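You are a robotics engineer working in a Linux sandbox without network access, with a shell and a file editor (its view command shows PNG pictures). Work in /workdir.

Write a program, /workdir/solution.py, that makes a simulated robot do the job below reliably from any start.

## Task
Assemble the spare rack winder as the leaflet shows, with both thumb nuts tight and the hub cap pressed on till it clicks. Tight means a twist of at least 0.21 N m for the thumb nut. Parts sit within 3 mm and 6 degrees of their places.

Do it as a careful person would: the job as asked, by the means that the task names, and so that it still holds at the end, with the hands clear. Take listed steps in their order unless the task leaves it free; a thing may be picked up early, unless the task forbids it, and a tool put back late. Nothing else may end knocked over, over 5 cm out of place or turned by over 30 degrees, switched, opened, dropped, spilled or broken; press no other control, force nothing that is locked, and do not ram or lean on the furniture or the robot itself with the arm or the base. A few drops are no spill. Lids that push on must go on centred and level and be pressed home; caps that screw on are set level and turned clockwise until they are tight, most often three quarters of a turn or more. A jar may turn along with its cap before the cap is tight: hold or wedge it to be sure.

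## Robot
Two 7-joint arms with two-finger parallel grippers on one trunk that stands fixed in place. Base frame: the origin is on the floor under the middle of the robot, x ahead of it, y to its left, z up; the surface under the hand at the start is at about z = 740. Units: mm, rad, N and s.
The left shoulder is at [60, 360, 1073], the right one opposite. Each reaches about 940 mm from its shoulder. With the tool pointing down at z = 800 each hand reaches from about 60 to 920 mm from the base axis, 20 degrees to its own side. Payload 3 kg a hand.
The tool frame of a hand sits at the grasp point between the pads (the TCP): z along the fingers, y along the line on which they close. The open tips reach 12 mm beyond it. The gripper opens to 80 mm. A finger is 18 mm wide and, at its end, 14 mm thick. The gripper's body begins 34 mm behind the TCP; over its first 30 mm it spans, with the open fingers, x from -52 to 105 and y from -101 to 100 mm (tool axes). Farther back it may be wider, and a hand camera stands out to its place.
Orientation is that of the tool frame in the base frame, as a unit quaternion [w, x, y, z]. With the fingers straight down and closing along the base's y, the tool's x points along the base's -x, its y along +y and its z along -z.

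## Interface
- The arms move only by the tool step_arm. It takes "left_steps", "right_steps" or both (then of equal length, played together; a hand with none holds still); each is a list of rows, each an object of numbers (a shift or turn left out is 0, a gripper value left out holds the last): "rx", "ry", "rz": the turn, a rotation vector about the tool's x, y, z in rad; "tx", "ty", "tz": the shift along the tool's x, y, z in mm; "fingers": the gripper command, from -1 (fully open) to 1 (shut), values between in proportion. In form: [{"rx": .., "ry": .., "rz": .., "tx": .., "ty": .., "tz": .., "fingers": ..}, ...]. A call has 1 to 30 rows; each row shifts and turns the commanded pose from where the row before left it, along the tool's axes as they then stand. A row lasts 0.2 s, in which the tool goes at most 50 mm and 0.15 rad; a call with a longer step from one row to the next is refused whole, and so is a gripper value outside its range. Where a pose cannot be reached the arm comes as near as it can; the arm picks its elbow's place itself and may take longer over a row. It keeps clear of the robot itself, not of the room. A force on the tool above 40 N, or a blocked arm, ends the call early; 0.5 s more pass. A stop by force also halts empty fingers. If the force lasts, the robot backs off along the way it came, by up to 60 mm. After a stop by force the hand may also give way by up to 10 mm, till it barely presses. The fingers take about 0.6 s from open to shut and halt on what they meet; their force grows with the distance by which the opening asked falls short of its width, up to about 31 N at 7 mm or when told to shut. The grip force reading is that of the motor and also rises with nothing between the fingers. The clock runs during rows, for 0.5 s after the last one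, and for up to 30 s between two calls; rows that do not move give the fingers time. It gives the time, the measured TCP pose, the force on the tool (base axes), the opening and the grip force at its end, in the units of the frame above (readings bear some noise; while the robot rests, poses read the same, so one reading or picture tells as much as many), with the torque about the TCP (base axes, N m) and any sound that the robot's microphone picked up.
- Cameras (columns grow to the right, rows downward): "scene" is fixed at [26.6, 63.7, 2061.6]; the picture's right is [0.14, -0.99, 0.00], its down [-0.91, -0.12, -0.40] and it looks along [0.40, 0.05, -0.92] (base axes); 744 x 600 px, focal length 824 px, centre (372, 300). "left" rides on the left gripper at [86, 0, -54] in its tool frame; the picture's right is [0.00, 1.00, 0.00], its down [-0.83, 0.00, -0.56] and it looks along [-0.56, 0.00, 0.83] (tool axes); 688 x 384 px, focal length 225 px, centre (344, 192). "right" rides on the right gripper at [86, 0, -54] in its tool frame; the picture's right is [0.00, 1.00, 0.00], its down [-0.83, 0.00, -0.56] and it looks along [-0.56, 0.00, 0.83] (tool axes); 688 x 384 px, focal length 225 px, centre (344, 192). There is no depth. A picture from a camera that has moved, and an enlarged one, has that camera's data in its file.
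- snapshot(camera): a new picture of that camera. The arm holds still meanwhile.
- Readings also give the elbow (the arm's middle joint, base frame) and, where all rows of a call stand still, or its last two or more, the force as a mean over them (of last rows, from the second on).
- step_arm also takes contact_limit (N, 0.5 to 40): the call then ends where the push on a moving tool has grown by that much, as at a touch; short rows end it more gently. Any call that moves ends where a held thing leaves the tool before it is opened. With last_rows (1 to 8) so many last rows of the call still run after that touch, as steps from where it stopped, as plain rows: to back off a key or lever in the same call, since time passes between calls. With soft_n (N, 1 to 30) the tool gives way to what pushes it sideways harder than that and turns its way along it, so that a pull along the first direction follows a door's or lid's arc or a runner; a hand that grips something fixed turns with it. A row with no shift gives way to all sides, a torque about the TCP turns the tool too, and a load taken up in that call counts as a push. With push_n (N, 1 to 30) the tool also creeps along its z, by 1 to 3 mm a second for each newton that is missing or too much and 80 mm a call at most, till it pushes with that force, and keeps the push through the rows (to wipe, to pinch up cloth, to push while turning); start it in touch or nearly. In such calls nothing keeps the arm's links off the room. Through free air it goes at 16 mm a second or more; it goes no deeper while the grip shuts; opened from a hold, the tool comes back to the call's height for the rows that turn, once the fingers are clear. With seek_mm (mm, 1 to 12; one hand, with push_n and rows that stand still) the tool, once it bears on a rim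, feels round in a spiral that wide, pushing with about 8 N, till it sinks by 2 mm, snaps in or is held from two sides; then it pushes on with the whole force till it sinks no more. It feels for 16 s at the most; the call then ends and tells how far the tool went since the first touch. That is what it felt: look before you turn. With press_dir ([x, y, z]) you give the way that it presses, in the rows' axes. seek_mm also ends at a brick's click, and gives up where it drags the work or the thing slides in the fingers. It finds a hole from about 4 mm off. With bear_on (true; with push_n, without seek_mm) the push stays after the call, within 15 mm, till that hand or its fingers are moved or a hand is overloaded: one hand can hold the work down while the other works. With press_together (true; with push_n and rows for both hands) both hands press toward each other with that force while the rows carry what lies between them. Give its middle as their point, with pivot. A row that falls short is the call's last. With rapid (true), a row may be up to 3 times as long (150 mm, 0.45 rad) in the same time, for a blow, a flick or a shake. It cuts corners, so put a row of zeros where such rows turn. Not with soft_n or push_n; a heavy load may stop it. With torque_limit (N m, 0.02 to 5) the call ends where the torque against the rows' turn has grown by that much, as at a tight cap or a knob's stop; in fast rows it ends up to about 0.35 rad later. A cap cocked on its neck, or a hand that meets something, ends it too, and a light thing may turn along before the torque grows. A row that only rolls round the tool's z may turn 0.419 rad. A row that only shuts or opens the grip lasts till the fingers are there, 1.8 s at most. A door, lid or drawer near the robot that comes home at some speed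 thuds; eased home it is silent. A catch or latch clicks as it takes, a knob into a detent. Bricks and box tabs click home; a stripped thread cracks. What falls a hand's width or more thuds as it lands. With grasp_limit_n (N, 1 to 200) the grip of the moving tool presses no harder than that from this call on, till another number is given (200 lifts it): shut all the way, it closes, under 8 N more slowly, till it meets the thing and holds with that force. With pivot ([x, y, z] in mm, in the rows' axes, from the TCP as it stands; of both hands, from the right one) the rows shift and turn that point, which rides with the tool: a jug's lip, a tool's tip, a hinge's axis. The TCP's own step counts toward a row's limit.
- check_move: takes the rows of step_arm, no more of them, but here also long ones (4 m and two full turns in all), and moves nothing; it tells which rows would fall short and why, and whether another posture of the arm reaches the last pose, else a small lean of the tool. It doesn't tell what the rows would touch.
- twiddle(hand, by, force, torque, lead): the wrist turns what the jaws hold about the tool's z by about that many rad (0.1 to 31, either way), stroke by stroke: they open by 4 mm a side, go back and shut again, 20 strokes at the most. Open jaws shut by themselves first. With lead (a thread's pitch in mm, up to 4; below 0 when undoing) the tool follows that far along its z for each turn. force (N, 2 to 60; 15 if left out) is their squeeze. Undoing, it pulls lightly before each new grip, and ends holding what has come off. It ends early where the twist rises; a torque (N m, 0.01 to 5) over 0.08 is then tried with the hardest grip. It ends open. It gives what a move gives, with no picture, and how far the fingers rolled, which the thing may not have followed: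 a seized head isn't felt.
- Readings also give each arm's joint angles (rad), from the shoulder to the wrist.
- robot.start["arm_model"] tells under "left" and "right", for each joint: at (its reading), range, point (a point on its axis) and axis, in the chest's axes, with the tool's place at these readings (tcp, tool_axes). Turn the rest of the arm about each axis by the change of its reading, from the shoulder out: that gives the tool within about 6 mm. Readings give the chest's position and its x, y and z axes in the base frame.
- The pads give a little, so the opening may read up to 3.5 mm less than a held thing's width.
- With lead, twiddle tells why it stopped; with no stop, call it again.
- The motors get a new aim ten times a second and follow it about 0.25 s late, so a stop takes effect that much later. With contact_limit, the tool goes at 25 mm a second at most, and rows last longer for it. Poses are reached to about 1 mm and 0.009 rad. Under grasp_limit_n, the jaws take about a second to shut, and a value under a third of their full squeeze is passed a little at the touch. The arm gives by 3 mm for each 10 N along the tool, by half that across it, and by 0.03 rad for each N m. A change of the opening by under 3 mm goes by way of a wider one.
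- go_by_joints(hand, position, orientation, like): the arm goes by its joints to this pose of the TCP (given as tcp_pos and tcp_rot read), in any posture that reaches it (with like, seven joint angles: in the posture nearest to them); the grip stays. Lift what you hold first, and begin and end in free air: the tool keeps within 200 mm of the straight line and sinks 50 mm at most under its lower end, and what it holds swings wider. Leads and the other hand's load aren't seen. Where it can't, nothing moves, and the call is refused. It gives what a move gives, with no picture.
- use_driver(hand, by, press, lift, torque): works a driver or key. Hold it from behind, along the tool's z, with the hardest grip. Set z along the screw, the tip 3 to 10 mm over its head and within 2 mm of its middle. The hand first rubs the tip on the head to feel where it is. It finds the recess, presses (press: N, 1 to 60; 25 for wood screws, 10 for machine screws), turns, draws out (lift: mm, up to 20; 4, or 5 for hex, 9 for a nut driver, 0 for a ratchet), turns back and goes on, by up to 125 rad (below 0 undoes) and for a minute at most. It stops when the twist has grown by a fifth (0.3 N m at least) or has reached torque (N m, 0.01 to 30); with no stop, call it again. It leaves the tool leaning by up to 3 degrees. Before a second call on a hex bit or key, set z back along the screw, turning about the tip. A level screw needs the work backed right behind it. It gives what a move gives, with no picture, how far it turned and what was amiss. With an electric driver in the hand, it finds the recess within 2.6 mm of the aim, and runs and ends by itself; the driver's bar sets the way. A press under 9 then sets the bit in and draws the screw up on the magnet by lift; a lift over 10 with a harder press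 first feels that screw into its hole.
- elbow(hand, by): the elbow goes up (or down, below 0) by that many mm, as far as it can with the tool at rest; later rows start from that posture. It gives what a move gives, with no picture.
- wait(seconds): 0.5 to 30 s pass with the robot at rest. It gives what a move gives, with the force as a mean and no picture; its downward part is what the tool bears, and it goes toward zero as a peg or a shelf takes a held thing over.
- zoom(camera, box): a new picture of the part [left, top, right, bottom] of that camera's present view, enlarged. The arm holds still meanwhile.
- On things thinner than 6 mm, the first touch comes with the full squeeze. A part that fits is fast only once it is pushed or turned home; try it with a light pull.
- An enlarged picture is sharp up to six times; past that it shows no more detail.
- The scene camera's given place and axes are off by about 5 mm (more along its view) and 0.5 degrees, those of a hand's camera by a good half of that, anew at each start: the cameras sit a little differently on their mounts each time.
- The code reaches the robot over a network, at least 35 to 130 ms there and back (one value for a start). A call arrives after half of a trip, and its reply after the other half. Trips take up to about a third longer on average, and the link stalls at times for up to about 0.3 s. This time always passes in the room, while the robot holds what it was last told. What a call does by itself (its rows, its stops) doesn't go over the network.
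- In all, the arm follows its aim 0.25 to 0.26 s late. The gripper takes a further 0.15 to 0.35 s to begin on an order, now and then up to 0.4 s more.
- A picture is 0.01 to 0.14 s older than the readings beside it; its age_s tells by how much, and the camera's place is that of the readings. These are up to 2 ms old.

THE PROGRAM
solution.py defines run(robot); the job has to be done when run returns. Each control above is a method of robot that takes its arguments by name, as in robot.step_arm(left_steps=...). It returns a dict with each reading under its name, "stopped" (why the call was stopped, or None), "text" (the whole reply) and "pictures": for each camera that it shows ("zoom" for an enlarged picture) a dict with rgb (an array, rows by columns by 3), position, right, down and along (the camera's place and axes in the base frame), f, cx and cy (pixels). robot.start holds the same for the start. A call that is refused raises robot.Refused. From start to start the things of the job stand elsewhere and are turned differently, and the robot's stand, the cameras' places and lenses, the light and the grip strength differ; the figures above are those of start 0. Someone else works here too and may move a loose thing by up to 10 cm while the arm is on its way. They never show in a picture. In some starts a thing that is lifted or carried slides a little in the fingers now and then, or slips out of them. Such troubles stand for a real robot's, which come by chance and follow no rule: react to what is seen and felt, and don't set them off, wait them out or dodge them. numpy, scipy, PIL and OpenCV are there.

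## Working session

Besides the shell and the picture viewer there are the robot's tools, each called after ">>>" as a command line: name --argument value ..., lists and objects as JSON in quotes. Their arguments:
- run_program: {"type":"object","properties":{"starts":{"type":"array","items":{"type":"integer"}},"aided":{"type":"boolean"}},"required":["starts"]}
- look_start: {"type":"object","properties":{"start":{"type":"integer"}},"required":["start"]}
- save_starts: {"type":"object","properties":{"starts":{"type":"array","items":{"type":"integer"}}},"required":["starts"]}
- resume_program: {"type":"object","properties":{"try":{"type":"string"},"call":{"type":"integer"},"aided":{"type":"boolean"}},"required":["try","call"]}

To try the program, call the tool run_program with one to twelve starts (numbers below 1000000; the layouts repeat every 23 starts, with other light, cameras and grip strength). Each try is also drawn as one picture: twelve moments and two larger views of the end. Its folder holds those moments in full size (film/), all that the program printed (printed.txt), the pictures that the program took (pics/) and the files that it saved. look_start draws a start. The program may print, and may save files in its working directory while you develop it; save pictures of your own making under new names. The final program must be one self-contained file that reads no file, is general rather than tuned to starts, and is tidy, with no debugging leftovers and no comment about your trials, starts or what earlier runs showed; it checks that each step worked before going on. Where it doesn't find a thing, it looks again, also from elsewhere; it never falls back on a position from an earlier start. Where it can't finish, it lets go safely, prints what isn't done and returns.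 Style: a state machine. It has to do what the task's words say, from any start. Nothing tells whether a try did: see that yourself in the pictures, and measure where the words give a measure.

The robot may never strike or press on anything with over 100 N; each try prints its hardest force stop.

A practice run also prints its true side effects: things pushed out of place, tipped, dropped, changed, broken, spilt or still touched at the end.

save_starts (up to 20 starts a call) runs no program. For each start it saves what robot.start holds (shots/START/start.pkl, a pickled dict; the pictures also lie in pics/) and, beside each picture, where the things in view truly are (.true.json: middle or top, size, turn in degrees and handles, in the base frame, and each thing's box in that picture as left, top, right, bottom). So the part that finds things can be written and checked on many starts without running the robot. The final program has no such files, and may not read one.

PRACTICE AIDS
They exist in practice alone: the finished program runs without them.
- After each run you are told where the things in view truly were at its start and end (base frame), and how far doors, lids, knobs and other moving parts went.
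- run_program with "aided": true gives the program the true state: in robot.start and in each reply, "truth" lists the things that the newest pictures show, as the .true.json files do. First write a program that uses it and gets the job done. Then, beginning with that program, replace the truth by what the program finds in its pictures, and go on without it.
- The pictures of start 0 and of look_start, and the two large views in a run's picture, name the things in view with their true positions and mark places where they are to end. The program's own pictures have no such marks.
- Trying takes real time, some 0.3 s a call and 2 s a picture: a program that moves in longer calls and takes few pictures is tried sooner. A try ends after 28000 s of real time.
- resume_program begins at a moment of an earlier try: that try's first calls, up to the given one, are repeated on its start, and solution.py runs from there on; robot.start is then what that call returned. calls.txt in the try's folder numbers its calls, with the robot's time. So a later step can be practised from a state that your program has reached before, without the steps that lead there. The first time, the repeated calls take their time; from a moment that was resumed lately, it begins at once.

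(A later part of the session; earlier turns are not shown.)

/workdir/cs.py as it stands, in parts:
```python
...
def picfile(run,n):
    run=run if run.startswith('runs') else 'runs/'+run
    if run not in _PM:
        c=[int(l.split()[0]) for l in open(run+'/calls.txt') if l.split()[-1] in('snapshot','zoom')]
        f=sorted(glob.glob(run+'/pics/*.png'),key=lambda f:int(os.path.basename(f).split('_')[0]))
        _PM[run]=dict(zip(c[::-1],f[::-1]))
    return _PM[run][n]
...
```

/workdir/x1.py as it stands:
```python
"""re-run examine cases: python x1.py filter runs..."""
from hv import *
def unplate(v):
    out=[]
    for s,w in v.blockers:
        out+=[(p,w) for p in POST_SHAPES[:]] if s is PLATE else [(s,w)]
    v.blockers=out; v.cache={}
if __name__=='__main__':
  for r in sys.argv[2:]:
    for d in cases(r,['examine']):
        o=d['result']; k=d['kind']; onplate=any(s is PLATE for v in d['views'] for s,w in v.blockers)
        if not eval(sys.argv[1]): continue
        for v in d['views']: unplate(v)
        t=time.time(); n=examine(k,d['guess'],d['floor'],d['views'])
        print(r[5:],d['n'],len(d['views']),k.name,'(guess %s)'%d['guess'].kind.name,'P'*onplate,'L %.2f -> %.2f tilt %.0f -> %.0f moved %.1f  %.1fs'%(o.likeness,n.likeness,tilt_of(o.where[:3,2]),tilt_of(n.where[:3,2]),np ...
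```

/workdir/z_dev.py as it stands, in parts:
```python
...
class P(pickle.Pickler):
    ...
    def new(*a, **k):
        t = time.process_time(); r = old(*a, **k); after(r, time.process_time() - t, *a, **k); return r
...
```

```bash
cd /workdir && cat src/h_plan.py
```

```text
# --------------------------------------------------------------------------
# The leaflet, and the planning of grasps
# --------------------------------------------------------------------------

class Step:
    """A part goes over a post to a height on the wall plate, turned to a spin where that matters.

    Its gates are the heights of the tips that its bores must pass on the way down.
    """

    def __init__(self, kind, post, seat, spin=None, gates=None):
        self.kind, self.post, self.spin = kind, post, spin
        x, y, _, tip = POSTS.get(post, (0, 0, 0, 0))
        self.place, self.gates = shift(x, y, seat) @ turn(EZ, spin or 0), gates or [tip]
        self.seat = seat

    def __str__(self):
        return f"{self.kind.name} on the {self.post}"

    def offset(self, plate, where):
        """How far to the side of its place a part is."""
        return np.linalg.norm((where - plate @ self.place)[:2, 3])

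    def preference(self, plate, thing):
        """Of two alike parts, the one on the side of the post is taken."""
        return apply(inverse(plate), thing.centre)[0] * self.place[0, 3]

    def bodies(self, plate):
        """What the step adds to the winder."""
        return [(self.kind.plain, plate @ self.place)]


class Errand:
    """A part that is in the way, or soon will be out of reach, is only moved to a free spot of the bench."""

    def __init__(self, thing):
        self.kind, self.origin = thing.kind, thing.centre

    def __str__(self):
        return f"{self.kind.name} to a free spot"

    def offset(self, plate, where):
        return np.inf

    def preference(self, plate, thing):
        return -np.linalg.norm(thing.centre - self.origin)

    def bodies(self, plate):
        return []


PAWL_STEP, CRANK_STEP = Step(K_PAWL, "pin", 8, spin=160), Step(K_CRANK, "shaft", 63.3, spin=40)
CAP_STEP = Step(K_CAP, "shaft", 94)
# A step that comes up a second time is checked again: later work may have turned the part.
AGENDA = [Step(K_RATCHET, "shaft", 8), PAWL_STEP, Step(K_DRUM, "axle", 8), Step(K_DRUM, "axle", 22),
          Step(K_LARGE, "axle", 36), Step(K_SMALL, "shaft", 34),
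          Step(K_SLEEVE, "left stud", 8), Step(K_SLEEVE, "right stud", 8), PAWL_STEP,
          Step(K_COVER, "sleeves", 55.3, spin=0, gates=[104, 76.5]),
          Step(K_NUT, "left stud", 63.3), Step(K_NUT, "right stud", 63.3), CRANK_STEP, CAP_STEP, CRANK_STEP, PAWL_STEP]
THREAD_START = 71.0


class Hold:
    """A way to hold a part: across a width, on a stretch (span) of the z axis of a frame on the part.

    The point `at` on that line lies `depth` beyond the TCP. The fingers must stay off the solids to `avoid`.
    A square hold closes along the frame's y, any other from all round. A firm one bears a push on the bore.
    """

    def __init__(self, width, span, at, depth, avoid=(), frame=np.eye(4), square=False, most_lean=180, firm=True,
                 cost=0):
        self.width, self.span, self.at, self.depth, self.avoid = width, span, at, depth, avoid
        self.frame, self.square, self.most_lean, self.firm, self.cost = frame, square, most_lean, firm, cost
        self.point = apply(frame, at * EZ)


HOLDS = {
    K_RATCHET: [Hold(15.8, (10, 26), 19, 5, avoid=[0]), Hold(30, (0, 10), 6, 8, cost=40)],
    K_PAWL: [Hold(13.9, (0, 20), 14, 8, avoid=[1]),
             Hold(19.8, (-3, 20), 2, 8, frame=shift(z=10) @ turn(EY, 90) @ turn(EZ, 90), square=True, cost=60)],
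    K_DRUM: [Hold(54, (0, 14), 7, 7)],
    K_LARGE: [Hold(24, (8, 18), 14.5, 7.5, avoid=[0]), Hold(67, (0, 8), 5, 9, cost=50)],
    K_SMALL: [Hold(23.5, (0, 20), 12, 6)],
    K_SLEEVE: [Hold(17.8, (0, 47), 38, 5)],
    K_COVER: [Hold(44, (0, 8), 4, 6, frame=shift(x), square=True, most_lean=31, cost=abs(x) / 5) for x in (0, -10, 10)]
             + [Hold(44, (0, 8), 4, 2, frame=shift(x), square=True, firm=False, cost=30) for x in range(-72, 73, 18)],
    K_NUT: [Hold(27, (5, 15), 10.5, 7)],
    K_CRANK: [Hold(20, (0, 30), 24, 7, square=True, most_lean=19),
              Hold(18, (36, 68), 52, 4, avoid=[1], frame=shift(80), firm=False, cost=25),
              Hold(20, (0, 30), 12, 4, avoid=[1], cost=35),
              Hold(8, (20, 66), 43, 7, avoid=[0, 2], frame=shift(z=26) @ turn(EY, 90) @ turn(EZ, 90), square=True, cost=20)],
    K_CAP: [Hold(20.8, (0, 13), 7.5, 8)],
}
RELEASE_GAP = 5

# `held` is the part's pose in the tool frame. The hand comes down beside `tool` by `entry`, and slides in.
Grasp = namedtuple("Grasp", "cost arm tool opening hold lean held entry", defaults=[np.zeros(3)])
# Where the tool lets go, and the step that this serves, or None on the bench.
Placing = namedtuple("Placing", "cost tool step spin")


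def turns(axis, angles):
    return np.array([turn(axis, angle) for angle in angles])


def approaches(frame, hold):
    """Tool poses from above for a hold on the z of a frame, with their leans from that axis and their slides."""
    spins = (0, 180) if hold.square else heading(frame[2]) + np.arange(0, 360, 15)
    leans = [lean for lean in range(-174, 181, 6) if abs(lean) <= hold.most_lean]
    slides = (0, 2) if frame[2, 2] > 0.98 else (-9, -4, 0, 2, 4, 6, 8, 10)
    tools = (frame @ np.array([shift(z=hold.at + slide) for slide in slides])[:, None, None] @ turns(EZ, spins)[:, None]
             @ turns(EY, 180 + np.array(leans)) @ shift(z=-hold.depth)).reshape(-1, 4, 4)
    keep = (tilt_of(-tools[:, :3, 2]) < 52) & (np.abs(tools[:, 2, 1]) < 0.3)
    slides, _, leans = lattice(slides, spins, leans)[keep].T
    return tools[keep], leans, slides


def purchase(hold, tools):
    """The length of the hold's line that lies well within the pads, for tool poses in the hold's frame."""
    line = np.arange(hold.span[0] + 0.25, hold.span[1], 0.5)[:, None] * EZ
    x, _, z = np.moveaxis((line - tools[:, None, :3, 3]) @ tools[:, :3, :3], -1, 0)
    return 0.5 * ((np.abs(x) < 7.8) & (z > -9) & (z < 10.8)).sum(-1)


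def fouls(kind, where, hold, tool, opening):
    """Whether the fingers would meet another portion of the part, coming down or closing."""
    coming = [apply(raised(tool, height), finger_points(opening)) for height in (0, 7, 14)]
    points = apply(inverse(where), np.vstack(coming + [apply(tool, finger_points(hold.width))]))
    solids = [kind.plain.solids[k] for k in hold.avoid]
    return any((points @ solid.planes[:, :3].T + solid.planes[:, 3]).max(1).min() < 1.2 for solid in solids)


def kinship(grasp, other):
    """1 for a grasp that turns the same hand much as another does, and 1 more if the fingertips stand much alike."""
    tips, others = (apply(g.tool, lattice([0], (-g.opening / 2 - 7, g.opening / 2 + 7), [8])) for g in (grasp, other))
    apart = min(np.linalg.norm(tips - pair, axis=1).max() for pair in (others, others[::-1]))
    return int(grasp.arm is other.arm and turn_between(grasp.tool, other.tool) < 25) + int(apart < 20)


def grasps(arms, thing, chart, around, shunned=()):
    """The grasps on a thing, cheapest first; `around` is the chart without it. Shunned grasps went wrong before."""
    kind, found = thing.kind, []
    flips = [np.eye(4)] + [about(kind.shape.centre, turn(EX, 180))] * kind.reversible
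    for arm, flip, hold, gap in itertools.product(arms, flips, HOLDS[kind], (8, 4.5)):
        where, opening = thing.where @ flip, min(hold.width + 2 * gap, FULLY_OPEN)
        if kind.reversible and where[2, 2] < -0.5:
            continue
        frame, fingers = where @ hold.frame, finger_points(opening)
        tools, leans, slides = approaches(frame, hold)
        keep = arm.strain(tools) < np.inf
        tools, leans, slides = tools[keep], leans[keep], slides[keep]
        lift = np.maximum(np.maximum(around.under_fingers(tools, fingers, TIGHT), chart.under_hand(arm, tools, TIGHT)), 0)
        tools = raised(tools, lift)
        length = purchase(hold, inverse(frame) @ tools)
        cost = (hold.cost + 4 * (8 - gap) + 0.5 * np.abs(leans) * (not hold.square or frame[2, 2] > 0.5)
                + 0.7 * np.abs(slides) + lift + 4 * np.maximum(9 - length, 0) + 50 * np.abs(tools[:, 2, 1])
                + arm.strain(tools) + around.crowding(arm, tools, fingers))
        for k in np.flatnonzero((length >= 4) & (cost < np.inf)):
            if not (hold.avoid and fouls(kind, where, hold, tools[k], opening)):
                grasp = Grasp(cost[k], arm, tools[k], opening, hold, leans[k], inverse(tools[k]) @ where)
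                found.append(grasp._replace(cost=grasp.cost + 35 * sum(kinship(grasp, other) for other in shunned)))
    return sorted(found, key=by_cost)


def sliding_grasps(arms, thing, bench, shunned):
    """Grasps under an overhang. The hand slides in and out on the level, square to the line on which it closes."""
    bodies, found = bench.bodies(without=[thing]), []
    chart, cavern = Chart(bench.ground, bodies), Cavern(bench.ground, bodies)
    for grasp in grasps(arms, thing, Cavern(bench.ground, bodies + [thing.body]), cavern, shunned)[:300]:
        fingers, load = finger_points(grasp.opening), apply(grasp.held, thing.kind.shape.sample)
        for side in (1, -1):
            entries = np.arange(0, 61, 5)[:, None] * side * unit(np.cross(grasp.tool[:3, 1], EZ))
            tools = np.array([pose(entry) @ grasp.tool for entry in entries])
            passable = np.logical_and.accumulate(cavern.lift(grasp.arm, tools, fingers, TIGHT) < 0.1)
            outside = (chart.lift(grasp.arm, tools, fingers, TIGHT) < 0.1) & (chart.overlap(carried(tools, load), 5) < 6)
            found += [grasp._replace(cost=grasp.cost + np.linalg.norm(entry), entry=entry)
                      for entry in entries[passable & outside][:1]]
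    return sorted(found, key=by_cost)


def by_cost(option):
    return option[0]


def hardship(arms, thing, bench, without=(), more=()):
    """The cost of the cheapest grasp on a thing, were some things gone and more bodies there."""
    chart, around = (bench.chart(without, list(more) + own) for own in ([thing.body], []))
    return min((grasp.cost for grasp in grasps(arms, thing, chart, around)), default=np.inf)


def is_under(thing, bodies):
    """Whether the thing would catch on one of the bodies when lifted."""
    points = apply(thing.where, thing.kind.plain.sample)
    return np.mean(Chart(np.zeros(MAP_SIZE, np.float32), bodies).heights[cells(points)] > points[:, 2] + 3) > 0.02


def release_opening(hold):
    return min(hold.width + 2 * RELEASE_GAP, FULLY_OPEN)


def mountings(grasp, step, plate, chart):
    """Ways to put the grasped part on its post. It is let go as low as the hand can come."""
    arm, kind, fingers = grasp.arm, step.kind, finger_points(release_opening(grasp.hold))
    if isinstance(step, Errand) or not grasp.hold.firm or kind is K_CAP and abs(grasp.lean) > 19:
        return []
    spins = np.arange(-165, 181, 15) if kind.round or kind is K_CRANK else np.zeros(1)
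    tools = plate @ step.place @ turns(EZ, spins) @ inverse(grasp.held)
    strain = np.maximum(arm.strain(tools), arm.strain(raised(tools, step.gates[0] + 25 - step.seat)))
    spins, tools, strain = (values[strain < np.inf] for values in (spins, tools, strain))
    least = {K_NUT: THREAD_START - 1.5 - step.seat}.get(kind, 0)
    most = {K_NUT: least + 2, K_CAP: 0}.get(kind, step.gates[-1] - 8 - step.seat)
    lift = np.maximum(chart.lift(arm, tools, fingers, TIGHT), least)
    easy = np.clip(chart.lift(arm, tools, fingers, EASY), lift, np.minimum(lift + 8, most))
    tools = raised(tools, easy)
    cost = strain + 0.25 * easy + 2 * chart.crowding(arm, tools, fingers)
    cost += 0.03 * np.abs(arm.twist(tools) - arm.twist(grasp.tool))
    if kind is K_CRANK:
        cost += 0.1 * np.abs(spins) + 25 * (spins != 0)
    return [Placing(cost[k], tools[k], step, spins[k]) for k in np.flatnonzero(lift <= most)]


def at_rest(kind, part):
    """Where a part comes to lie when it is let go: a flat one that leans tips upright over its lowest corner."""
    if not (kind.flat and 30 < tilt_of(part[:3, 2]) < 86):
        return part
    corners = apply(part, kind.shape.corners)
    return about(corners[corners[:, 2].argmin()], swing(part[:3, 2], EZ)) @ part


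@functools.lru_cache(None)
def attitudes(kind):
    """The ways that the hand may be turned to put a part on the bench."""
    rolls = turns(EY, (0, -kind.stoop, kind.stoop) if kind.stoop else [0])
    return np.array([turn(EZ, yaw + 90) @ roll @ hand_down((0, 0, 0), -90, pitch)
                     for yaw in range(0, 360, 30) for roll in rolls for pitch in range(-60, 61, 6)])


def unrest(grasp, kind):
    """For each attitude, a cost for how the part would lie: upright if it can be, else on its side.

    A flat part is rather leant so far that it tips upright.
    """
    hands = attitudes(kind)
    parts = hands @ grasp.held
    tilt, askew = tilt_of(parts[:, :3, 2]), tilt_of((parts @ turn(EY, -kind.stoop))[:, :3, 2])
    if kind.reversible:
        askew = np.minimum(askew, 180 - askew)
    aside = np.abs(tilt - 90)
    if kind.flat:
        aside = np.where(tilt < (86 if kind.long else 103), np.abs(tilt - 45), 110 + 2 * (180 - tilt))
    return np.minimum(np.where(askew < 86, 2 * askew, np.inf), 90 + aside + 200 * np.abs(hands[:, 2, 1]))


def set_downs(grasp, kind, spots, chart):
    """Ways to put the grasped part on free spots of the bench."""
    arm, fingers, found = grasp.arm, finger_points(release_opening(grasp.hold)), []
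    parts = attitudes(kind) @ grasp.held
    rests = np.array([at_rest(kind, part) for part in parts])
    foot = carried(rests, kind.shape.centre[None])[:, 0]
    foot[:, 2] = carried(parts, kind.shape.corners)[..., 2].min(-1)
    for spot in spots:
        tools = attitudes(kind).copy()
        tools[:, :3, 3] = spot - foot
        blocked = chart.overlap(carried(rests, kind.shape.sample) + (spot - foot)[:, None], 14) > 1
        lift = np.maximum(chart.lift(arm, tools, fingers, TIGHT), 0) + 100 * blocked
        tools = raised(tools, lift)
        cost = unrest(grasp, kind) + 5 * lift + arm.strain(tools) + chart.crowding(arm, tools, fingers)
        cost += 0.03 * np.abs(arm.twist(tools) - arm.twist(grasp.tool))
        found += [Placing(cost[k], tools[k], None, 0) for k in np.flatnonzero((cost < np.inf) & (lift < 15))]
    return found


def distinct(options, sector):
    """The cheapest grasp for each arm, hold, lean and sector of the last joint."""
    groups = {}
    for grasp in options:
        groups.setdefault((grasp.arm, grasp.hold, grasp.lean, (grasp.arm.twist(grasp.tool) + 180) // sector), grasp)
    return list(groups.values())


def plans(arms, thing, options, step, bench):
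    """(cost, grasp, placing), cheapest first: straight onto the post, or to the bench for a better grasp."""
    chart, detour = bench.chart(without=[thing]), 80
    found = sorted(((grasp.cost + placing.cost, grasp, placing)
                    for grasp in distinct(options, 60 if step.kind.round else 10)[:400]
                    for placing in mountings(grasp, step, bench.plate, chart)), key=by_cost)
    while found and found[0][0] < options[0].cost + detour:
        yield found.pop(0)
    spots = bench.free_spots(arms, chart)[:1]
    promising = sorted(distinct(options, 120), key=lambda grasp: grasp.cost + unrest(grasp, step.kind).min())[:60]
    found += [(grasp.cost + placing.cost + detour, grasp, placing) for grasp in promising
              for placing in sorted(set_downs(grasp, step.kind, spots, chart), key=by_cost)[:4]]
    yield from sorted(found, key=by_cost)


# The shut fingers come down at `tool` and go along `way`. They meet the thing after a `gap`, or with none, drag it.
Nudge = namedtuple("Nudge", "cost arm tool way gap")


def leeway(thing, direction, around):
    """How far, up to 70 mm, a thing can slide before it runs into something."""
    lengths = np.arange(0, 71, 5)
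    points = apply(thing.where, thing.kind.plain.sample) + lengths[:, None, None] * direction
    buried = np.clip(around.heights[cells(points)] - points[..., 2] - 2, 0, 20).mean(1)
    return lengths[np.maximum.accumulate(buried) < buried[0] + 0.4][-1]


def contacts(thing, direction, tips):
    """(cost, gap, tool positions) to push a thing from behind or drag it by its top, for hands with those tips."""
    lowest = tips[..., 2].min(1)
    points = apply(thing.where, thing.kind.plain.points) - thing.centre
    lane = points[np.abs(points @ np.cross(EZ, direction)) < 14]
    bottom, top = lane[:, 2].min(), lane[:, 2].max()
    for height in np.arange(bottom + 3, top - 2.5, 4)[:6]:
        rear = (lane[lane[:, 2] > height - 1] @ direction).min()
        front = np.where(tips[..., 2] - lowest[:, None] <= top - height, tips @ direction, -np.inf).max(1)
        yield 0.5 * (height - bottom), 4, (rear - front - 4)[:, None] * direction + (height - lowest)[:, None] * EZ
    if thing.kind.flat and abs(thing.where[2, 2]) > 0.97:
        ends = np.array([points[points[:, 2] < low + 1].mean(0) for points, low in zip(tips, lowest)])
        for x in (0, -30, 30, -60, 60) if thing.kind.long else [0]:
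            yield 20 + abs(x) / 2, 0, x * thing.where[:3, 0] + (top + 2) * EZ - ends


def pushes(arm, thing, direction, length, chart, around):
    """The best way for an arm to move a thing in a direction, as a list of one or none."""
    hands = np.array([swing(EZ, turn(EZ, side)[:3, :3] @ turn(EY, lean)[:3, 2]) @ hand_down((0, 0, 0), yaw)
                      for lean in (0, 16, 28, 40) for side in range(0, 360, 30 if lean else 360)
                      for yaw in range(0, 360, 30)])
    hands = hands[arm.strain(pose(thing.centre) @ hands) < np.inf]
    fingers, found = finger_points(0), []
    for extra, gap, positions in contacts(thing, direction, carried(hands, fingers)) if len(hands) else ():
        tools = hands.copy()
        tools[:, :3, 3] = thing.centre + positions
        cost = extra + arm.strain(tools) + 30 * np.abs(tools[:, 2, 1])
        cost[chart.under_hand(arm, tools, TIGHT) > 0] = np.inf
        for gone in np.linspace(0, length + gap, 6):
            tools, cost = tools[cost < np.inf], cost[cost < np.inf]
            along = pose(gone * direction) @ tools
            cost += np.where(around.lift(arm, along, fingers, TIGHT) > 0, np.inf, 0.1 * arm.strain(along))
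        found += [Nudge(c, arm, tool, (length + gap) * direction, gap) for c, tool in zip(cost, tools) if c < np.inf]
    return sorted(found, key=by_cost)[:1]


def nudges(arms, thing, bench, tried):
    """Ways to push a thing to where it is easier to take, cheapest first; `tried` are earlier directions."""
    chart, around, found = bench.chart(), bench.chart(without=[thing]), []
    aim = (bench.free_spots(arms, chart) + [bench.plate[:3, 3] - 150 * EX])[0]
    for direction in turns(EZ, range(0, 360, 30))[:, :3, 0]:
        room = leeway(thing, direction, around)
        for length in (room, room / 2):
            options = [n for arm in arms if length >= 15 for n in pushes(arm, thing, direction, length, chart, around)]
            if options:
                there = Thing(thing.kind, pose(length * direction) @ thing.where)
                cost = min(hardship(arms, there, bench, without=[thing]), 200)
                cost += 0.4 * np.linalg.norm(there.centre - aim) + 30 * sum(way @ direction > 0.8 for way in tried)
                found += [nudge._replace(cost=nudge.cost + cost) for nudge in options]
                break
    return sorted(found, key=by_cost)
```

```bash
cd /workdir && cat src/g_arm.py src/d_find.py
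```

```text
# --------------------------------------------------------------------------
# The arms
# --------------------------------------------------------------------------

class Trouble(Exception):
    """Something did not go as planned."""


class Stuck(Trouble):
    """An arm did not get where it was sent."""


class Link:
    """The robot, with its latest readings."""

    def __init__(self, robot):
        self.robot, self.now = robot, robot.start

    def call(self, control, **arguments):
        try:
            reply = getattr(self.robot, control)(**arguments)
        except self.robot.Refused as refusal:
            raise Trouble(f"{control} was refused: {refusal}") from refusal
        if "left_tcp_pos" in reply:
            self.now = reply
        return reply


PAUSE = {"tx": 0.0}
FULLY_OPEN = 80.0


def fingers_row(opening):
    return {"fingers": float(np.clip(1 - 2 * opening / FULLY_OPEN, -1, 1))}


def rows_through(poses, stride, sweep=0.14):
    """Rows of at most stride (mm) and sweep (rad) through the poses; a repeated pose makes a pause."""
    rows = []
    for here, there in zip(poses, poses[1:]):
        way, spin = (there - here)[:3, 3], to_rotvec(inverse(here) @ there)
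        count = int(np.ceil(max(1, np.linalg.norm(way) / stride, np.linalg.norm(spin) / sweep)))
        for k in range(count):
            step = way @ here[:3, :3] @ from_rotvec(spin * k / count)
            rows.append(dict(zip(("tx", "ty", "tz", "rx", "ry", "rz"), (np.r_[step, spin] / count).tolist())))
    return rows


def dot(a, b):
    return (a * b).sum(-1)


def tilt_of(axes):
    return np.degrees(np.arccos(np.clip(axes[..., 2], -1, 1)))


class Arm:
    """One arm and its camera. `load` has the points of what it carries, in the tool frame."""

    def __init__(self, link, name):
        self.link, self.name = link, name
        self.side = 1 if name == "left" else -1
        self.shoulder = np.array([60.0, 360 * self.side, 1073])
        self.rest = hand_down((380, 520 * self.side, 1020))
        self.posture = self.read("joint angles").tolist()
        self.camera = Camera(link, name, self.tool)
        self.load = np.zeros((0, 3))

    def read(self, reading):
        return np.array(self.link.now[f"{self.name}_{reading}"], float)

    @property
    def tool(self):
        return pose(self.read("tcp_pos"), Rotation.from_quat(np.roll(self.read("tcp_rot"), -1)).as_matrix())

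    @property
    def opening(self):
        return float(self.read("opening"))

    # Reach, for any array of tool poses

    def wrist_offset(self, tools):
        """The point on the tool's axis beside the wrist, and the direction from there to the wrist."""
        z = tools[..., :3, 2]
        root = tools[..., :3, 3] - 215 * z
        back = unit((self.shoulder - root) * (1, 1, 0))
        return root, back - (z - EZ) * (dot(z, back) / (1 - z[..., 2] + 1e-9))[..., None]

    def wrist(self, tools):
        root, back = self.wrist_offset(tools)
        return root + 88 * back

    def stretch(self, tools):
        return np.linalg.norm(self.wrist(tools) - self.shoulder, axis=-1)

    def twist(self, tools):
        """About how far the last joint is from the middle of its range."""
        back = self.wrist_offset(tools)[1]
        return wrap(np.degrees(np.arctan2(dot(back, tools[..., :3, 1]), dot(back, tools[..., :3, 0]))) + 45 * self.side)

    def strain(self, tools):
        """A cost for awkward poses, infinite for those out of reach."""
        stretch, twist, tilt = self.stretch(tools), np.abs(self.twist(tools)), tilt_of(-tools[..., :3, 2])
        cost = 0.4 * np.maximum(np.abs(stretch - 510) - 160, 0) + 0.25 * np.maximum(twist - 100, 0) + 0.15 * tilt
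        return np.where((stretch > 708) | (stretch < 220) | (twist > 150) | (tilt > 65), np.inf, cost)

    def can_follow(self, poses):
        """Asks the robot whether it can go through the poses from where it is."""
        keep = np.unique(np.linspace(0, len(poses) - 1, 30).round().astype(int))
        rows = rows_through([self.tool] + [poses[k] for k in keep], np.inf, np.inf)
        try:
            return "every row is in reach" in self.link.call("check_move", **{f"{self.name}_steps": rows})
        except Trouble:
            return False

    # Paths

    def blend(self, start, goal, stride, sweep):
        """Poses on a straight line between two poses that keep the last joint within its range."""
        twists = self.twist(np.array([start, goal]))
        spin = np.abs(twists[1] - twists[0]) + 2 * angle_between(start[:3, 2], goal[:3, 2])
        count = int(max(np.linalg.norm((goal - start)[:3, 3]) / stride, np.radians(spin) / sweep)) + 2
        poses = []
        for between, twist in zip(np.linspace(start, goal, count), np.linspace(*twists, count)):
            tilted = pose(between[:3, 3]) @ swing(-EZ, unit(between[:3, 2])) @ hand_down((0, 0, 0))
            poses.append(tilted @ turn(EZ, self.twist(tilted) - twist))
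        return np.array(poses)

    def outline(self, *openings):
        return np.vstack([self.load] + [finger_points(opening) for opening in openings])

    def above(self, tool, chart, opening, least=0.0):
        """The pose straight over a tool pose from which the hand and its load may travel."""
        return raised(tool, max(least, chart.lift(self, tool, self.outline(opening), WIDE)))

    def route(self, start, goal, chart, opening):
        """The poses of a level way high over everything between two poses."""
        points = self.outline(self.opening, (self.opening + opening) / 2, opening)
        fine = self.blend(start, goal, 20, 0.1)
        low = TABLE + 70 - carried(fine, points)[..., 2].min(-1)
        cruise = (fine[:, 2, 3] + np.maximum(chart.lift(self, fine, points, WIDE), low)).max()
        poses = self.blend(start, goal, 40, 0.125)
        poses[:, 2, 3] = np.linspace(max(start[2, 3], cruise), max(goal[2, 3], cruise), len(poses))
        return list(poses)

    # Motion

    def play(self, rows, **options):
        """Runs rows and tells whether a limit among the options ended them early."""
        for first in range(0, len(rows), 30):
            reply = self.link.call("step_arm", **{f"{self.name}_steps": rows[first:first + 30]}, **options)
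            if reply["stopped"]:
                if not options:
                    raise Trouble(f"the {self.name} arm was stopped: {reply['stopped']}")
                return True
        return False

    def go(self, goal, stride=20, **options):
        return self.play(rows_through([self.tool, goal], stride) + [PAUSE], **options)

    def rise(self, height):
        if height > 1:
            self.go(raised(self.tool, height), stride=15)

    def lower(self, depth, limit):
        """Goes straight down, and tells whether a touch of that many newtons stopped it."""
        return depth > 0.5 and self.go(raised(self.tool, -depth), stride=5, contact_limit=limit)

    def travel(self, goal, chart, opening=None):
        """Goes up, across and down to a pose, setting the fingers on the way if an opening is given."""
        start = self.tool
        way = self.route(start, goal, chart, self.opening if opening is None else opening)
        rows = rows_through([start, way[0]], 25) + [PAUSE] if way[0][2, 3] > start[2, 3] + 1 else []
        across = rows_through(way, 48, 0.145)
        if opening is not None:
            across[0].update(fingers_row(opening))
        down = [PAUSE] + rows_through([way[-1], goal], 25) if way[-1][2, 3] > goal[2, 3] + 1 else []
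        self.play(rows + across + down + [PAUSE] * 2)
        if self.is_off(goal):
            self.go(goal)
        if self.is_off(goal):
            raise Stuck(f"the {self.name} arm fell short")

    def is_off(self, goal):
        return np.linalg.norm((goal - self.tool)[:3, 3]) > 8 or turn_between(goal, self.tool) > 4

    def settle(self, goal):
        """Closes in on a near pose. The arm answers to whole millimetres and half degrees."""
        for _ in range(4):
            tool = self.tool
            error, askew = (goal - tool)[:3, 3], turn_between(goal, tool) > 0.6
            error[np.abs(error) < (0.62, 0.62, 1.2)] = 0
            if not (askew or error.any()):
                return
            self.go(pose(tool[:3, 3] + error.round(), (goal if askew else tool)[:3, :3]))
        if self.is_off(goal):
            raise Stuck(f"the {self.name} arm fell short")

    def grip(self, opening):
        self.play([fingers_row(opening)])

    def bear_down(self, rows, **options):
        """Runs rows while pressing lightly downward."""
        self.play([PAUSE] * 3 + rows, push_n=6, press_dir=(-EZ @ self.tool[:3, :3]).round(4).tolist(), **options)

    def seek(self):
        """Feels round for the post with the held part bearing on its tip."""
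        self.bear_down([], seek_mm=4)

    def drag(self, way):
        self.bear_down([PAUSE] * 3 + rows_through([self.tool, pose(way) @ self.tool], 4))

    def park(self, chart):
        if self.is_off(self.rest):
            self.travel(self.rest, chart, FULLY_OPEN)

    def is_wound(self):
        """Whether the arm has drifted into a posture with its first joint turned far aside."""
        return abs(self.read("joint angles")[0]) > 1.8

    def unwind(self):
        """Returns by the joints to the posture that the arm began with: at rest, or with a load over the bench."""
        goal = hand_down((470, 200 * self.side, 1020)) if len(self.load) else self.rest
        self.rise(980 - self.tool[2, 3])
        quaternion = np.roll(Rotation.from_matrix(goal[:3, :3]).as_quat(), 1)
        self.link.call("go_by_joints", hand=self.name, position=goal[:3, 3].tolist(),
                       orientation=quaternion.tolist(), like=self.posture)

    # Sight

    def bodies(self):
        return hand_parts(self.tool, self.opening)

    def snapshot(self, others=()):
        return self.camera.snapshot(self.tool, self.bodies() + list(others))

    def look(self, shape, where, margin, others=()):
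        return self.camera.zoom(self.tool, shape, where, margin, self.bodies() + list(others))

    def viewpoint(self, point, radius, chart, slant, earlier=(), apart=35):
        """The best pose to see a point from, at about a slant and at an angle apart from the earlier views."""
        tools = []
        for yaw, pitch, lean in itertools.product(range(0, 360, 15), (0, -15), (15, 25, 35, 45, 52)):
            hand = hand_down((0, 0, 0), yaw, pitch)
            eye = point + 170 * (EZ - np.tan(np.radians(lean)) * turn(EZ, yaw)[:3, 0])
            tools.append(pose(eye - apply(hand, self.camera.mount[:3, 3])) @ hand)
        lift = np.maximum(chart.lift(self, np.array(tools), self.outline(FULLY_OPEN), WIDE), 0)
        tools = raised(tools, lift)
        eyes = (tools @ self.camera.mount)[:, :3, 3]
        lines = unit(eyes - point)
        cost = self.strain(tools) + 0.2 * lift + 0.5 * np.abs(tilt_of(lines) - slant)
        cost += chart.hides(point, radius, eyes) + 0.04 * np.abs(self.twist(tools) - self.twist(self.tool))
        for view in earlier:
            cost += 2 * np.maximum(apart - np.degrees(np.arccos(np.minimum(lines @ unit(view.eye - point), 1))), 0)
        if cost.min() == np.inf:
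            raise Trouble(f"the {self.name} arm finds no place to look from")
        return tools[cost.argmin()]
# --------------------------------------------------------------------------
# Maps of the bench, made from several views
# --------------------------------------------------------------------------

CELL = 2.0
MAP_CORNER, MAP_SIZE = np.array([250.0, -700.0]), (400, 700)
BOARD_TOP = TABLE + 9


def cells(points):
    """Row and column of the map cells under the points."""
    index = ((points[..., :2] - MAP_CORNER) / CELL).astype(int)
    return np.clip(index[..., 0], 0, MAP_SIZE[0] - 1), np.clip(index[..., 1], 0, MAP_SIZE[1] - 1)


def cell_middles(rows, columns):
    return MAP_CORNER + CELL * (np.stack([rows, columns], -1) + 0.5)


def out_of_reach():
    middles = cell_middles(*np.indices(MAP_SIZE))
    return np.hypot(middles[..., 0] - 60, np.abs(middles[..., 1]) - 360) > 915


def disc(radius):
    reach = int(radius / CELL + 0.5)
    return cv2.getStructuringElement(cv2.MORPH_ELLIPSE, (2 * reach + 1, 2 * reach + 1))


def level_to_picture(view, z):
    """The homography from map (column, row) at a height to a view's pixel indices."""
    x0, y0 = MAP_CORNER + CELL / 2
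    level = np.array([[0, CELL, x0], [CELL, 0, y0], [0, 0, z], [0, 0, 1]])
    lens = np.array([[view.f, 0, view.middle[0] - 0.5], [0, view.f, view.middle[1] - 0.5], [0, 0, 1]])
    return lens @ inverse(view.pose)[:3] @ level


def on_level(view, label, z):
    """A view's labels as they fall on the map at a height."""
    return cv2.warpPerspective(label, level_to_picture(view, z), MAP_SIZE[::-1], borderValue=UNSEEN,
                               flags=cv2.INTER_NEAREST | cv2.WARP_INVERSE_MAP)


class Scan:
    """What views show of the bench. Space is free where one sees the bare bench through it."""

    def __init__(self, views):
        self.views = views
        boards = self.find_boards()
        self.floor = np.where(cv2.dilate(boards, disc(6)) > 0, BOARD_TOP, TABLE).astype(np.float32)
        rims = cv2.morphologyEx(boards, cv2.MORPH_GRADIENT, disc(10)) > 0
        self.labels = [self.label(view, np.where(rims, EDGE, boards).astype(np.uint8)) for view in views]
        self.heights, self.bare = self.carve()
        covered = np.uint8(~self.bare)
        size = int(84 / CELL) | 1
        wide = cv2.morphologyEx(np.pad(covered, size, constant_values=1), cv2.MORPH_OPEN, np.ones((size, size)))
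        wide = wide[size:-size, size:-size]
        self.furniture = (cv2.dilate(wide, disc(8)) & cv2.dilate(covered, disc(2))) > 0
        self.fringe = cv2.dilate(wide, disc(16)) > 0
        self.slices = np.array([self.slice(TABLE + z) for z in (7, 13, 19)])

    @staticmethod
    def label(view, surface):
        """The view's materials. Those of the bench count only in wide patches where the surface has them."""
        label = view.materials().copy()
        due = cv2.warpPerspective(surface, level_to_picture(view, BOARD_TOP), tuple(view.size), flags=cv2.INTER_NEAREST)
        bare = np.uint8((label <= GREEN) & ((label == due) | (due == EDGE)))
        _, patch, stats, _ = cv2.connectedComponentsWithStats(cv2.erode(bare, np.ones((5, 5))))
        wide = np.uint8((patch > 0) & (stats[patch, cv2.CC_STAT_AREA] > 500))
        label[(label <= GREEN) & (cv2.dilate(wide, np.ones((3, 3))) == 0)] = EDGE
        return label

    def slice(self, z):
        return np.array([on_level(view, label, z) for view, label in zip(self.views, self.labels)])

    def find_boards(self):
        """A map of the bench's material: wood, or that of a parts board."""
        votes = np.array([on_level(view, view.materials(), BOARD_TOP) for view in self.views])
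        boards = np.zeros(MAP_SIZE, np.uint8)
        for material in (BEIGE, GREEN):
            mask = np.uint8((votes == material).sum(0) > 0.6 * (votes != UNSEEN).sum(0))
            outlines = cv2.findContours(cv2.morphologyEx(mask, cv2.MORPH_OPEN, disc(5)),
                                        cv2.RETR_EXTERNAL, cv2.CHAIN_APPROX_SIMPLE)[0]
            outline = max(outlines, key=cv2.contourArea, default=None)
            if outline is not None and cv2.contourArea(outline) * CELL ** 2 > 120 ** 2:
                cv2.fillConvexPoly(boards, np.int32(cv2.boxPoints(cv2.minAreaRect(outline)).round()), material)
        return boards

    def carve(self):
        """The height of each cell, and whether it is bare. What is too tall to see over is taken to lean back."""
        heights = np.full(MAP_SIZE, np.nan, np.float32)
        for z in TABLE + np.r_[4:64:6, 64:240:12]:
            labels = self.slice(z)
            free = (labels <= GREEN).any(0) & (z > self.floor)
            heights[free & np.isnan(heights)] = z
        heights[np.isnan(heights)] = z
        bare = heights < self.floor + 6
        rows = np.arange(MAP_SIZE[0])[:, None]
        front = np.maximum.accumulate(np.where(bare, rows, -1), 0)
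        leaning = np.minimum(heights, TABLE + 15 + 1.5 * CELL * (rows - front))
        heights = np.where(bare | (front < 0), self.floor, np.where(heights > TABLE + 70, leaning, heights))
        return cv2.medianBlur(heights.astype(np.float32), 3), bare

    def share(self, materials):
        """Per cell, the share of the views that see one of the materials just above the bench."""
        hits = np.isin(self.slices, materials).sum(1)
        seen = (self.slices != UNSEEN).sum(1)
        return np.where(seen >= 2, hits / np.maximum(seen, 1), 0).max(0).astype(np.float32)


def footprint(shape, where, margin=0):
    mask = np.zeros(MAP_SIZE, np.uint8)
    for solid in shape.solids:
        cv2.fillConvexPoly(mask, cv2.convexHull(np.int32(np.column_stack(cells(apply(where, solid.corners))[::-1]))), 1)
    return cv2.dilate(mask, disc(margin)) > 0
```

```bash
cd /workdir && ls runs/026_start237 | head -20; ls runs/026_start237/pics | sed -n 1,400p | tr '\n' ' ' | head -c 3000; echo; sed -n 296,330p runs/026_start237/calls.txt | cut -c1-260
```

```text
calls.txt
cases.pkl
ck003_24.bin
ck004_49.bin
ck005_49.bin
ck006_53.bin
ck007_55.bin
ck008_61.bin
ck009_64.bin
ck012_72.bin
ck014_75.bin
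ck015_75.bin
ck016_79.bin
ck018_89.bin
ck019_93.bin
ck020_118.bin
ck021_118.bin
ck022_123.bin
ck023_124.bin
ck024_129.bin
000_left.json 000_left.png 000_right.json 000_right.png 000_scene.json 000_scene.png 003_left.json 003_left.png 006_left.json 006_left.png 010_right.json 010_right.png 012_right.json 012_right.png 015_zoom.json 015_zoom.png 017_zoom.json 017_zoom.png 020_zoom.json 020_zoom.png 026_zoom.json 026_zoom.png 028_zoom.json 028_zoom.png 031_zoom.json 031_zoom.png 034_left.json 034_left.png 036_left.json 036_left.png 039_left.json 039_left.png 041_left.json 041_left.png 044_left.json 044_left.png 046_left.json 046_left.png 050_right.json 050_right.png 053_right.json 053_right.png 055_right.json 055_right.png 057_right.json 057_right.png 060_right.json 060_right.png 062_right.json 062_right.png 065_zoom.json 065_zoom.png 067_zoom.json 067_zoom.png 072_zoom.json 072_zoom.png 078_zoom.json 078_zoom.png 081_zoom.json 081_zoom.png 083_zoom.json 083_zoom.png 092_zoom.json 092_zoom.png 093_zoom.json 093_zoom.png 096_zoom.json 096_zoom.png 098_zoom.json 098_zoom.png 112_zoom.json 112_zoom.png 115_zoom.json 115_zoom.png 117_left.json 117_left.png 119_left.json 119_left.png 122_left.json 122_left.png 124_left.json 124_left.png 126_left.json 126_left.png 128_left.json 128_left.png 132_right.json 132_right.png 134_right.json 134_right.png 136_right.json 136_right.png 138_right.json 138_right.png 140_right.json 140_right.png 142_right.json 142_right.png 147_zoom.json 147_zoom.png 149_zoom.json 149_zoom.png 153_zoom.json 153_zoom.png 157_zoom.json 157_zoom.png 160_zoom.json 160_zoom.png 166_zoom.json 166_zoom.png 168_zoom.json 168_zoom.png 173_zoom.json 173_zoom.png 178_zoom.json 178_zoom.png 182_zoom.json 182_zoom.png 188_zoom.json 188_zoom.png 190_zoom.json 190_zoom.png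 194_zoom.json 194_zoom.png 201_zoom.json 201_zoom.png 203_zoom.json 203_zoom.png 206_right.json 206_right.png 208_right.json 208_right.png 210_right.json 210_right.png 212_right.json 212_right.png 214_right.json 214_right.png 216_right.json 216_right.png 219_left.json 219_left.png 222_left.json 222_left.png 224_left.json 224_left.png 226_left.json 226_left.png 228_left.json 228_left.png 230_left.json 230_left.png 233_zoom.json 233_zoom.png 235_zoom.json 235_zoom.png 239_zoom.json 239_zoom.png 244_zoom.json 244_zoom.png 249_zoom.json 249_zoom.png 255_zoom.json 255_zoom.png 257_zoom.json 257_zoom.png 261_zoom.json 261_zoom.png 266_zoom.json 266_zoom.png 269_zoom.json 269_zoom.png 270_zoom.json 270_zoom.png 281_zoom.json 281_zoom.png 282_zoom.json 282_zoom.png 284_zoom.json 284_zoom.png 286_zoom.json 286_zoom.png 289_zoom.json 289_zoom.png 293_zoom.json 293_zoom.png 297_zoom.json 297_zoom.png 298_zoom.json 298_zoom.png 307_zoom.json 307_zoom.png 308_zoom.json 308_zoom.png 310_zoom.json 310_zoom.png 312_zoom.json 312_zoom.png 316_zoom.json 316_zoom.png 321_zoom.json 321_zoom.png 324_zoom.json 324_zoom.png 325_zoom.json 325_zoom.png 334_zoom.json 334_zoom.png 335_zoom.json 335_zoom.png 337_zoom.json 337_zoom.png 340_zoom.json 340_zoom.png 348_zoom.json 348_zoom.png 351_zoom.json 351_zoom.png 353_left.json
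296 635.2 s zoom
297 640.7 s step_arm
298 640.8 s zoom
299 644.3 s step_arm
300 644.4 s zoom
301 658.6 s check_move
302 664.4 s step_arm
303 666.6 s step_arm
304 671.4 s step_arm
305 672.3 s step_arm
306 673.5 s step_arm
307 677.5 s step_arm
308 677.5 s zoom
309 681.4 s step_arm
310 681.5 s zoom
311 689.4 s step_arm
312 689.4 s snapshot
313 691.6 s step_arm
314 691.9 s snapshot
315 694.9 s step_arm
316 695.0 s snapshot
317 697.6 s step_arm
318 697.6 s snapshot
319 699.8 s step_arm
320 699.9 s snapshot
321 702.1 s step_arm
322 702.2 s snapshot
323 706.1 s step_arm
324 710.3 s step_arm
325 710.4 s snapshot
326 712.6 s step_arm
327 712.6 s snapshot
328 716.1 s step_arm
329 716.1 s snapshot
330 719.4 s step_arm
```

```bash
cd /workdir && cat cs.py lg.sh hv2.py p4.py p5.py; grep -n "" runs/026_start237/log.txt | sed -n '/MAKE_ROOM/,+6p' | tail -40 | cut -c1-220
```

```text
"""load the vision cases of a dev run"""
from dev import *
import os,re
_src=open('/workdir/z_dev.py').read()
_keep=dict(print=print)
exec(_src[:_src.index('def case(')].replace('def print(*a)','def _p(*a)').replace('class D:','class DD:'))
np.set_printoptions(precision=2,suppress=True,linewidth=200)
def fill(v,run):
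    v.file=picfile(run,v.n); v.rgb=np.array(Image.open(v.file).convert('RGB')); assert tuple(v.size)==v.rgb.shape[1::-1]; return v
_PM={}
def picfile(run,n):
    run=run if run.startswith('runs') else 'runs/'+run
    if run not in _PM:
        c=[int(l.split()[0]) for l in open(run+'/calls.txt') if l.split()[-1] in('snapshot','zoom')]
        f=sorted(glob.glob(run+'/pics/*.png'),key=lambda f:int(os.path.basename(f).split('_')[0]))
        _PM[run]=dict(zip(c[::-1],f[::-1]))
    return _PM[run][n]
def cases(run,name=None,ns=None):
    run=run if run.startswith('runs') else 'runs/'+run
    for n,k,b in pickle.load(open(run+'/cases.pkl','rb')):
        if (name is None or k in name) and (ns is None or n in ns):
            d=loads(b); d['n']=n; d['name']=k
            for v in d['views']: fill(v,run)
            yield d
def ck(run,n):
    run=run if run.startswith('runs') else 'runs/'+run
    return loads(open(glob.glob('%s/ck%03d_*.bin'%(run,n))[0],'rb').read())
#!/bin/bash
# lg.sh run from to
awk -v a=$2 -v b=${3:-9999} '/^[0-9]/{n=$1} n>=a&&n<=b' runs/$1/log.txt | grep -v "settle\|ADVANCE\|CHOOSE\|In place\|RELEASE" | sed 's/ call.*t=/ t=/; s/ real.*//; s/stopped in row \([0-9]*\) ([a-z]* hand): \(.\{20\}\).*\(\[.*\[\)/r\1 \2 \3/; s/  */ /g; s/ [0-9.]*s$//' | cut -c1-${W:-170}
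from hv import *
# python hv2.py run:n run:n ...
ims=[]
for a in sys.argv[1:]:
    run,n=a.split(':'); ds=list(cases('023_start'+run if '_' not in run else run,['examine'],[int(n)]))
    d=max(ds,key=lambda d:(len(d['views']),d['result'].likeness)); r=d['result']
    for v in (d['views']+d['views'])[:2]:
        t=tile(v,[(r.kind.shape,r.where)],(440,300)); cv2.putText(t,'%s L%.2f'%(a,r.likeness),(5,292),0,0.6,(255,255,0),2); ims.append(t)
sheet(ims,4)
from x1 import *
def showplan(job,k=3):
    b=job.bench; t=time.time(); opt=grasps(job.arms,job.thing,b.chart(),b.chart([job.thing])); kind=job.thing.kind
    print('  ',kind.name,job.thing.centre,'tilt %.0f'%tilt_of(job.thing.where[:3,2]),len(opt),'%.1fs'%(time.time()-t),b.free_spots(job.arms,b.chart([job.thing]))[:1])
    for c,g,p in itertools.islice(plans(job.arms,job.thing,opt,job.step,b),k) if opt else ():
        print('     c%.0f g%.0f h%d lean %d %s tilt %.0f | p%.0f %s hand tilt %.0f z %.0f part tilt %.0f  %.1fs'%(c,g.cost,HOLDS[kind].index(g.hold),g.lean,g.arm.name,tilt_of(-g.tool[:3,2]),p.cost,p.step,tilt_of(-p.tool[:3,2]),p.tool[2,3],tilt_of((p.tool@g.held)[:3,2]),time.time()-t))
if __name__=='__main__':
  for r,n in [('1',113),('1',122),('1',140),('16',132),('16',150),('16',155),('3',81),('3',105),('11',125)]:
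    job,st=ck('023_start'+r,n); print(r,n,st)
    if job.thing.kind is K_COVER: job.thing.where=job.thing.where@about(COVER.centre,turn(EX,180))
    showplan(job,2)
from p4 import *
for r,n in [('0',186),('20',252),('20',317),('20',213),('1',219),('17',111),('5',81),('16',150)]:
    job,st=ck('023_start'+r,n); b=job.bench; th=job.thing; print(r,n,st,th.kind.name,apply(inverse(b.plate),th.centre),'tilt %.0f'%tilt_of(th.where[:3,2]),is_under(th,b.winder()[1:]),hardship(job.arms,th,b,[th]))
    t=time.time(); S=sliding_grasps(job.arms,th,b,[]); print('  ',len(S),'%.1fs'%(time.time()-t))
    for g in S[:3]: print('    c%.0f'%g.cost,g.arm.name,'lean',g.lean,'op',g.opening,g.entry,hand(g.arm,g.tool))
    if not S:
        t=time.time(); N=nudges(job.arms,th,b,[]); print('   nudges %.1fs'%(time.time()-t))
        for x in N[:4]: print('   c%.0f'%x.cost,x.arm.name,x.tool[:3,3].round(),'tilt %.0f'%tilt_of(-x.tool[:3,2]),x.way.round(),x.gap)
34:17 MAKE_ROOM [pawl on the pin] call 79 t=188 real 455
35:  >> The pawl is pushed to where it can be gripped.
36:    settle 3 [-0.  -0.3  0.1] 0.2
37:18 INSPECT [pawl on the pin] call 89 t=219 real 505
38:    examine p93 pawl [776.7 141.4 760. ] t94 y-93.5 off 18.1 L0.10 3.5s
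39:  >> The pawl is not where it seemed to be.
40:19 SURVEY [pawl on the pin] call 93 t=224 real 518
168:74 MAKE_ROOM [large gear on the axle] call 300 t=644 real 1261
169:  >> The large gear is pushed to where it can be gripped.
170:    settle 0 [-0.2  0.2  0. ] 0.4
171:75 INSPECT [large gear on the axle] call 306 t=674 real 1296
172:    examine p310 large gear [897.3 334.7 743.7] t[2.5 2.1] y3.8 off 12.1 L-0.00 4.8s
173:  >> The large gear is not where it seemed to be.
174:76 SURVEY [large gear on the axle] call 310 t=681 real 1311
```

```bash
cd /workdir && export OMP_NUM_THREADS=1 && cat > t.py <<'E'
from cs import *
run='026_start237'
ims=[Image.open(picfile(run,n)).convert('RGB').resize((520,380)) for n in (298,300,308,310,312,314)]
W=Image.new('RGB',(1560,760))
for k,i in enumerate(ims): W.paste(i,(520*(k%3),380*(k//3)))
W.save('v/a.png')
E
python t.py; sed -n 160,176p runs/026_start237/log.txt | cut -c1-200
```

```text
    plate p296 moved [-0.2  0.2] yaw -90.03 m0.79
    mounted p295 [-20.    0.1  22.1] t[-0.1  0.1] y-0.9 L0.64 0.3s
70 ADVANCE [wire drum on the axle] call 296 t=635 real 1244
  >> In place: wire drum on the axle.
71 CHOOSE [large gear on the axle] call 296 t=635 real 1244
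72 INSPECT [large gear on the axle] call 296 t=635 real 1245
    examine p300 large gear [918.  381.7 740.2] t[-0.  -0.1] y7.9 off 0.7 L0.96 5.7s
73 PLAN [large gear on the axle] call 300 t=644 real 1260
74 MAKE_ROOM [large gear on the axle] call 300 t=644 real 1261
  >> The large gear is pushed to where it can be gripped.
    settle 0 [-0.2  0.2  0. ] 0.4
75 INSPECT [large gear on the axle] call 306 t=674 real 1296
    examine p310 large gear [897.3 334.7 743.7] t[2.5 2.1] y3.8 off 12.1 L-0.00 4.8s
  >> The large gear is not where it seemed to be.
76 SURVEY [large gear on the axle] call 310 t=681 real 1311
    found 3s plate [ 813 -189] t1 1.14, cap [ 759 -204] t5 1.22, nut [775 -71] t0 1.27, nut [674 -78] t2 1.27, gear [602 155] t4 0.91, sleeve [831  79] t1 1.19, sleeve [599 -68] t1 1.21, handle [ 620 
77 CHOOSE [large gear on the axle] call 335 t=724 real 1362
```

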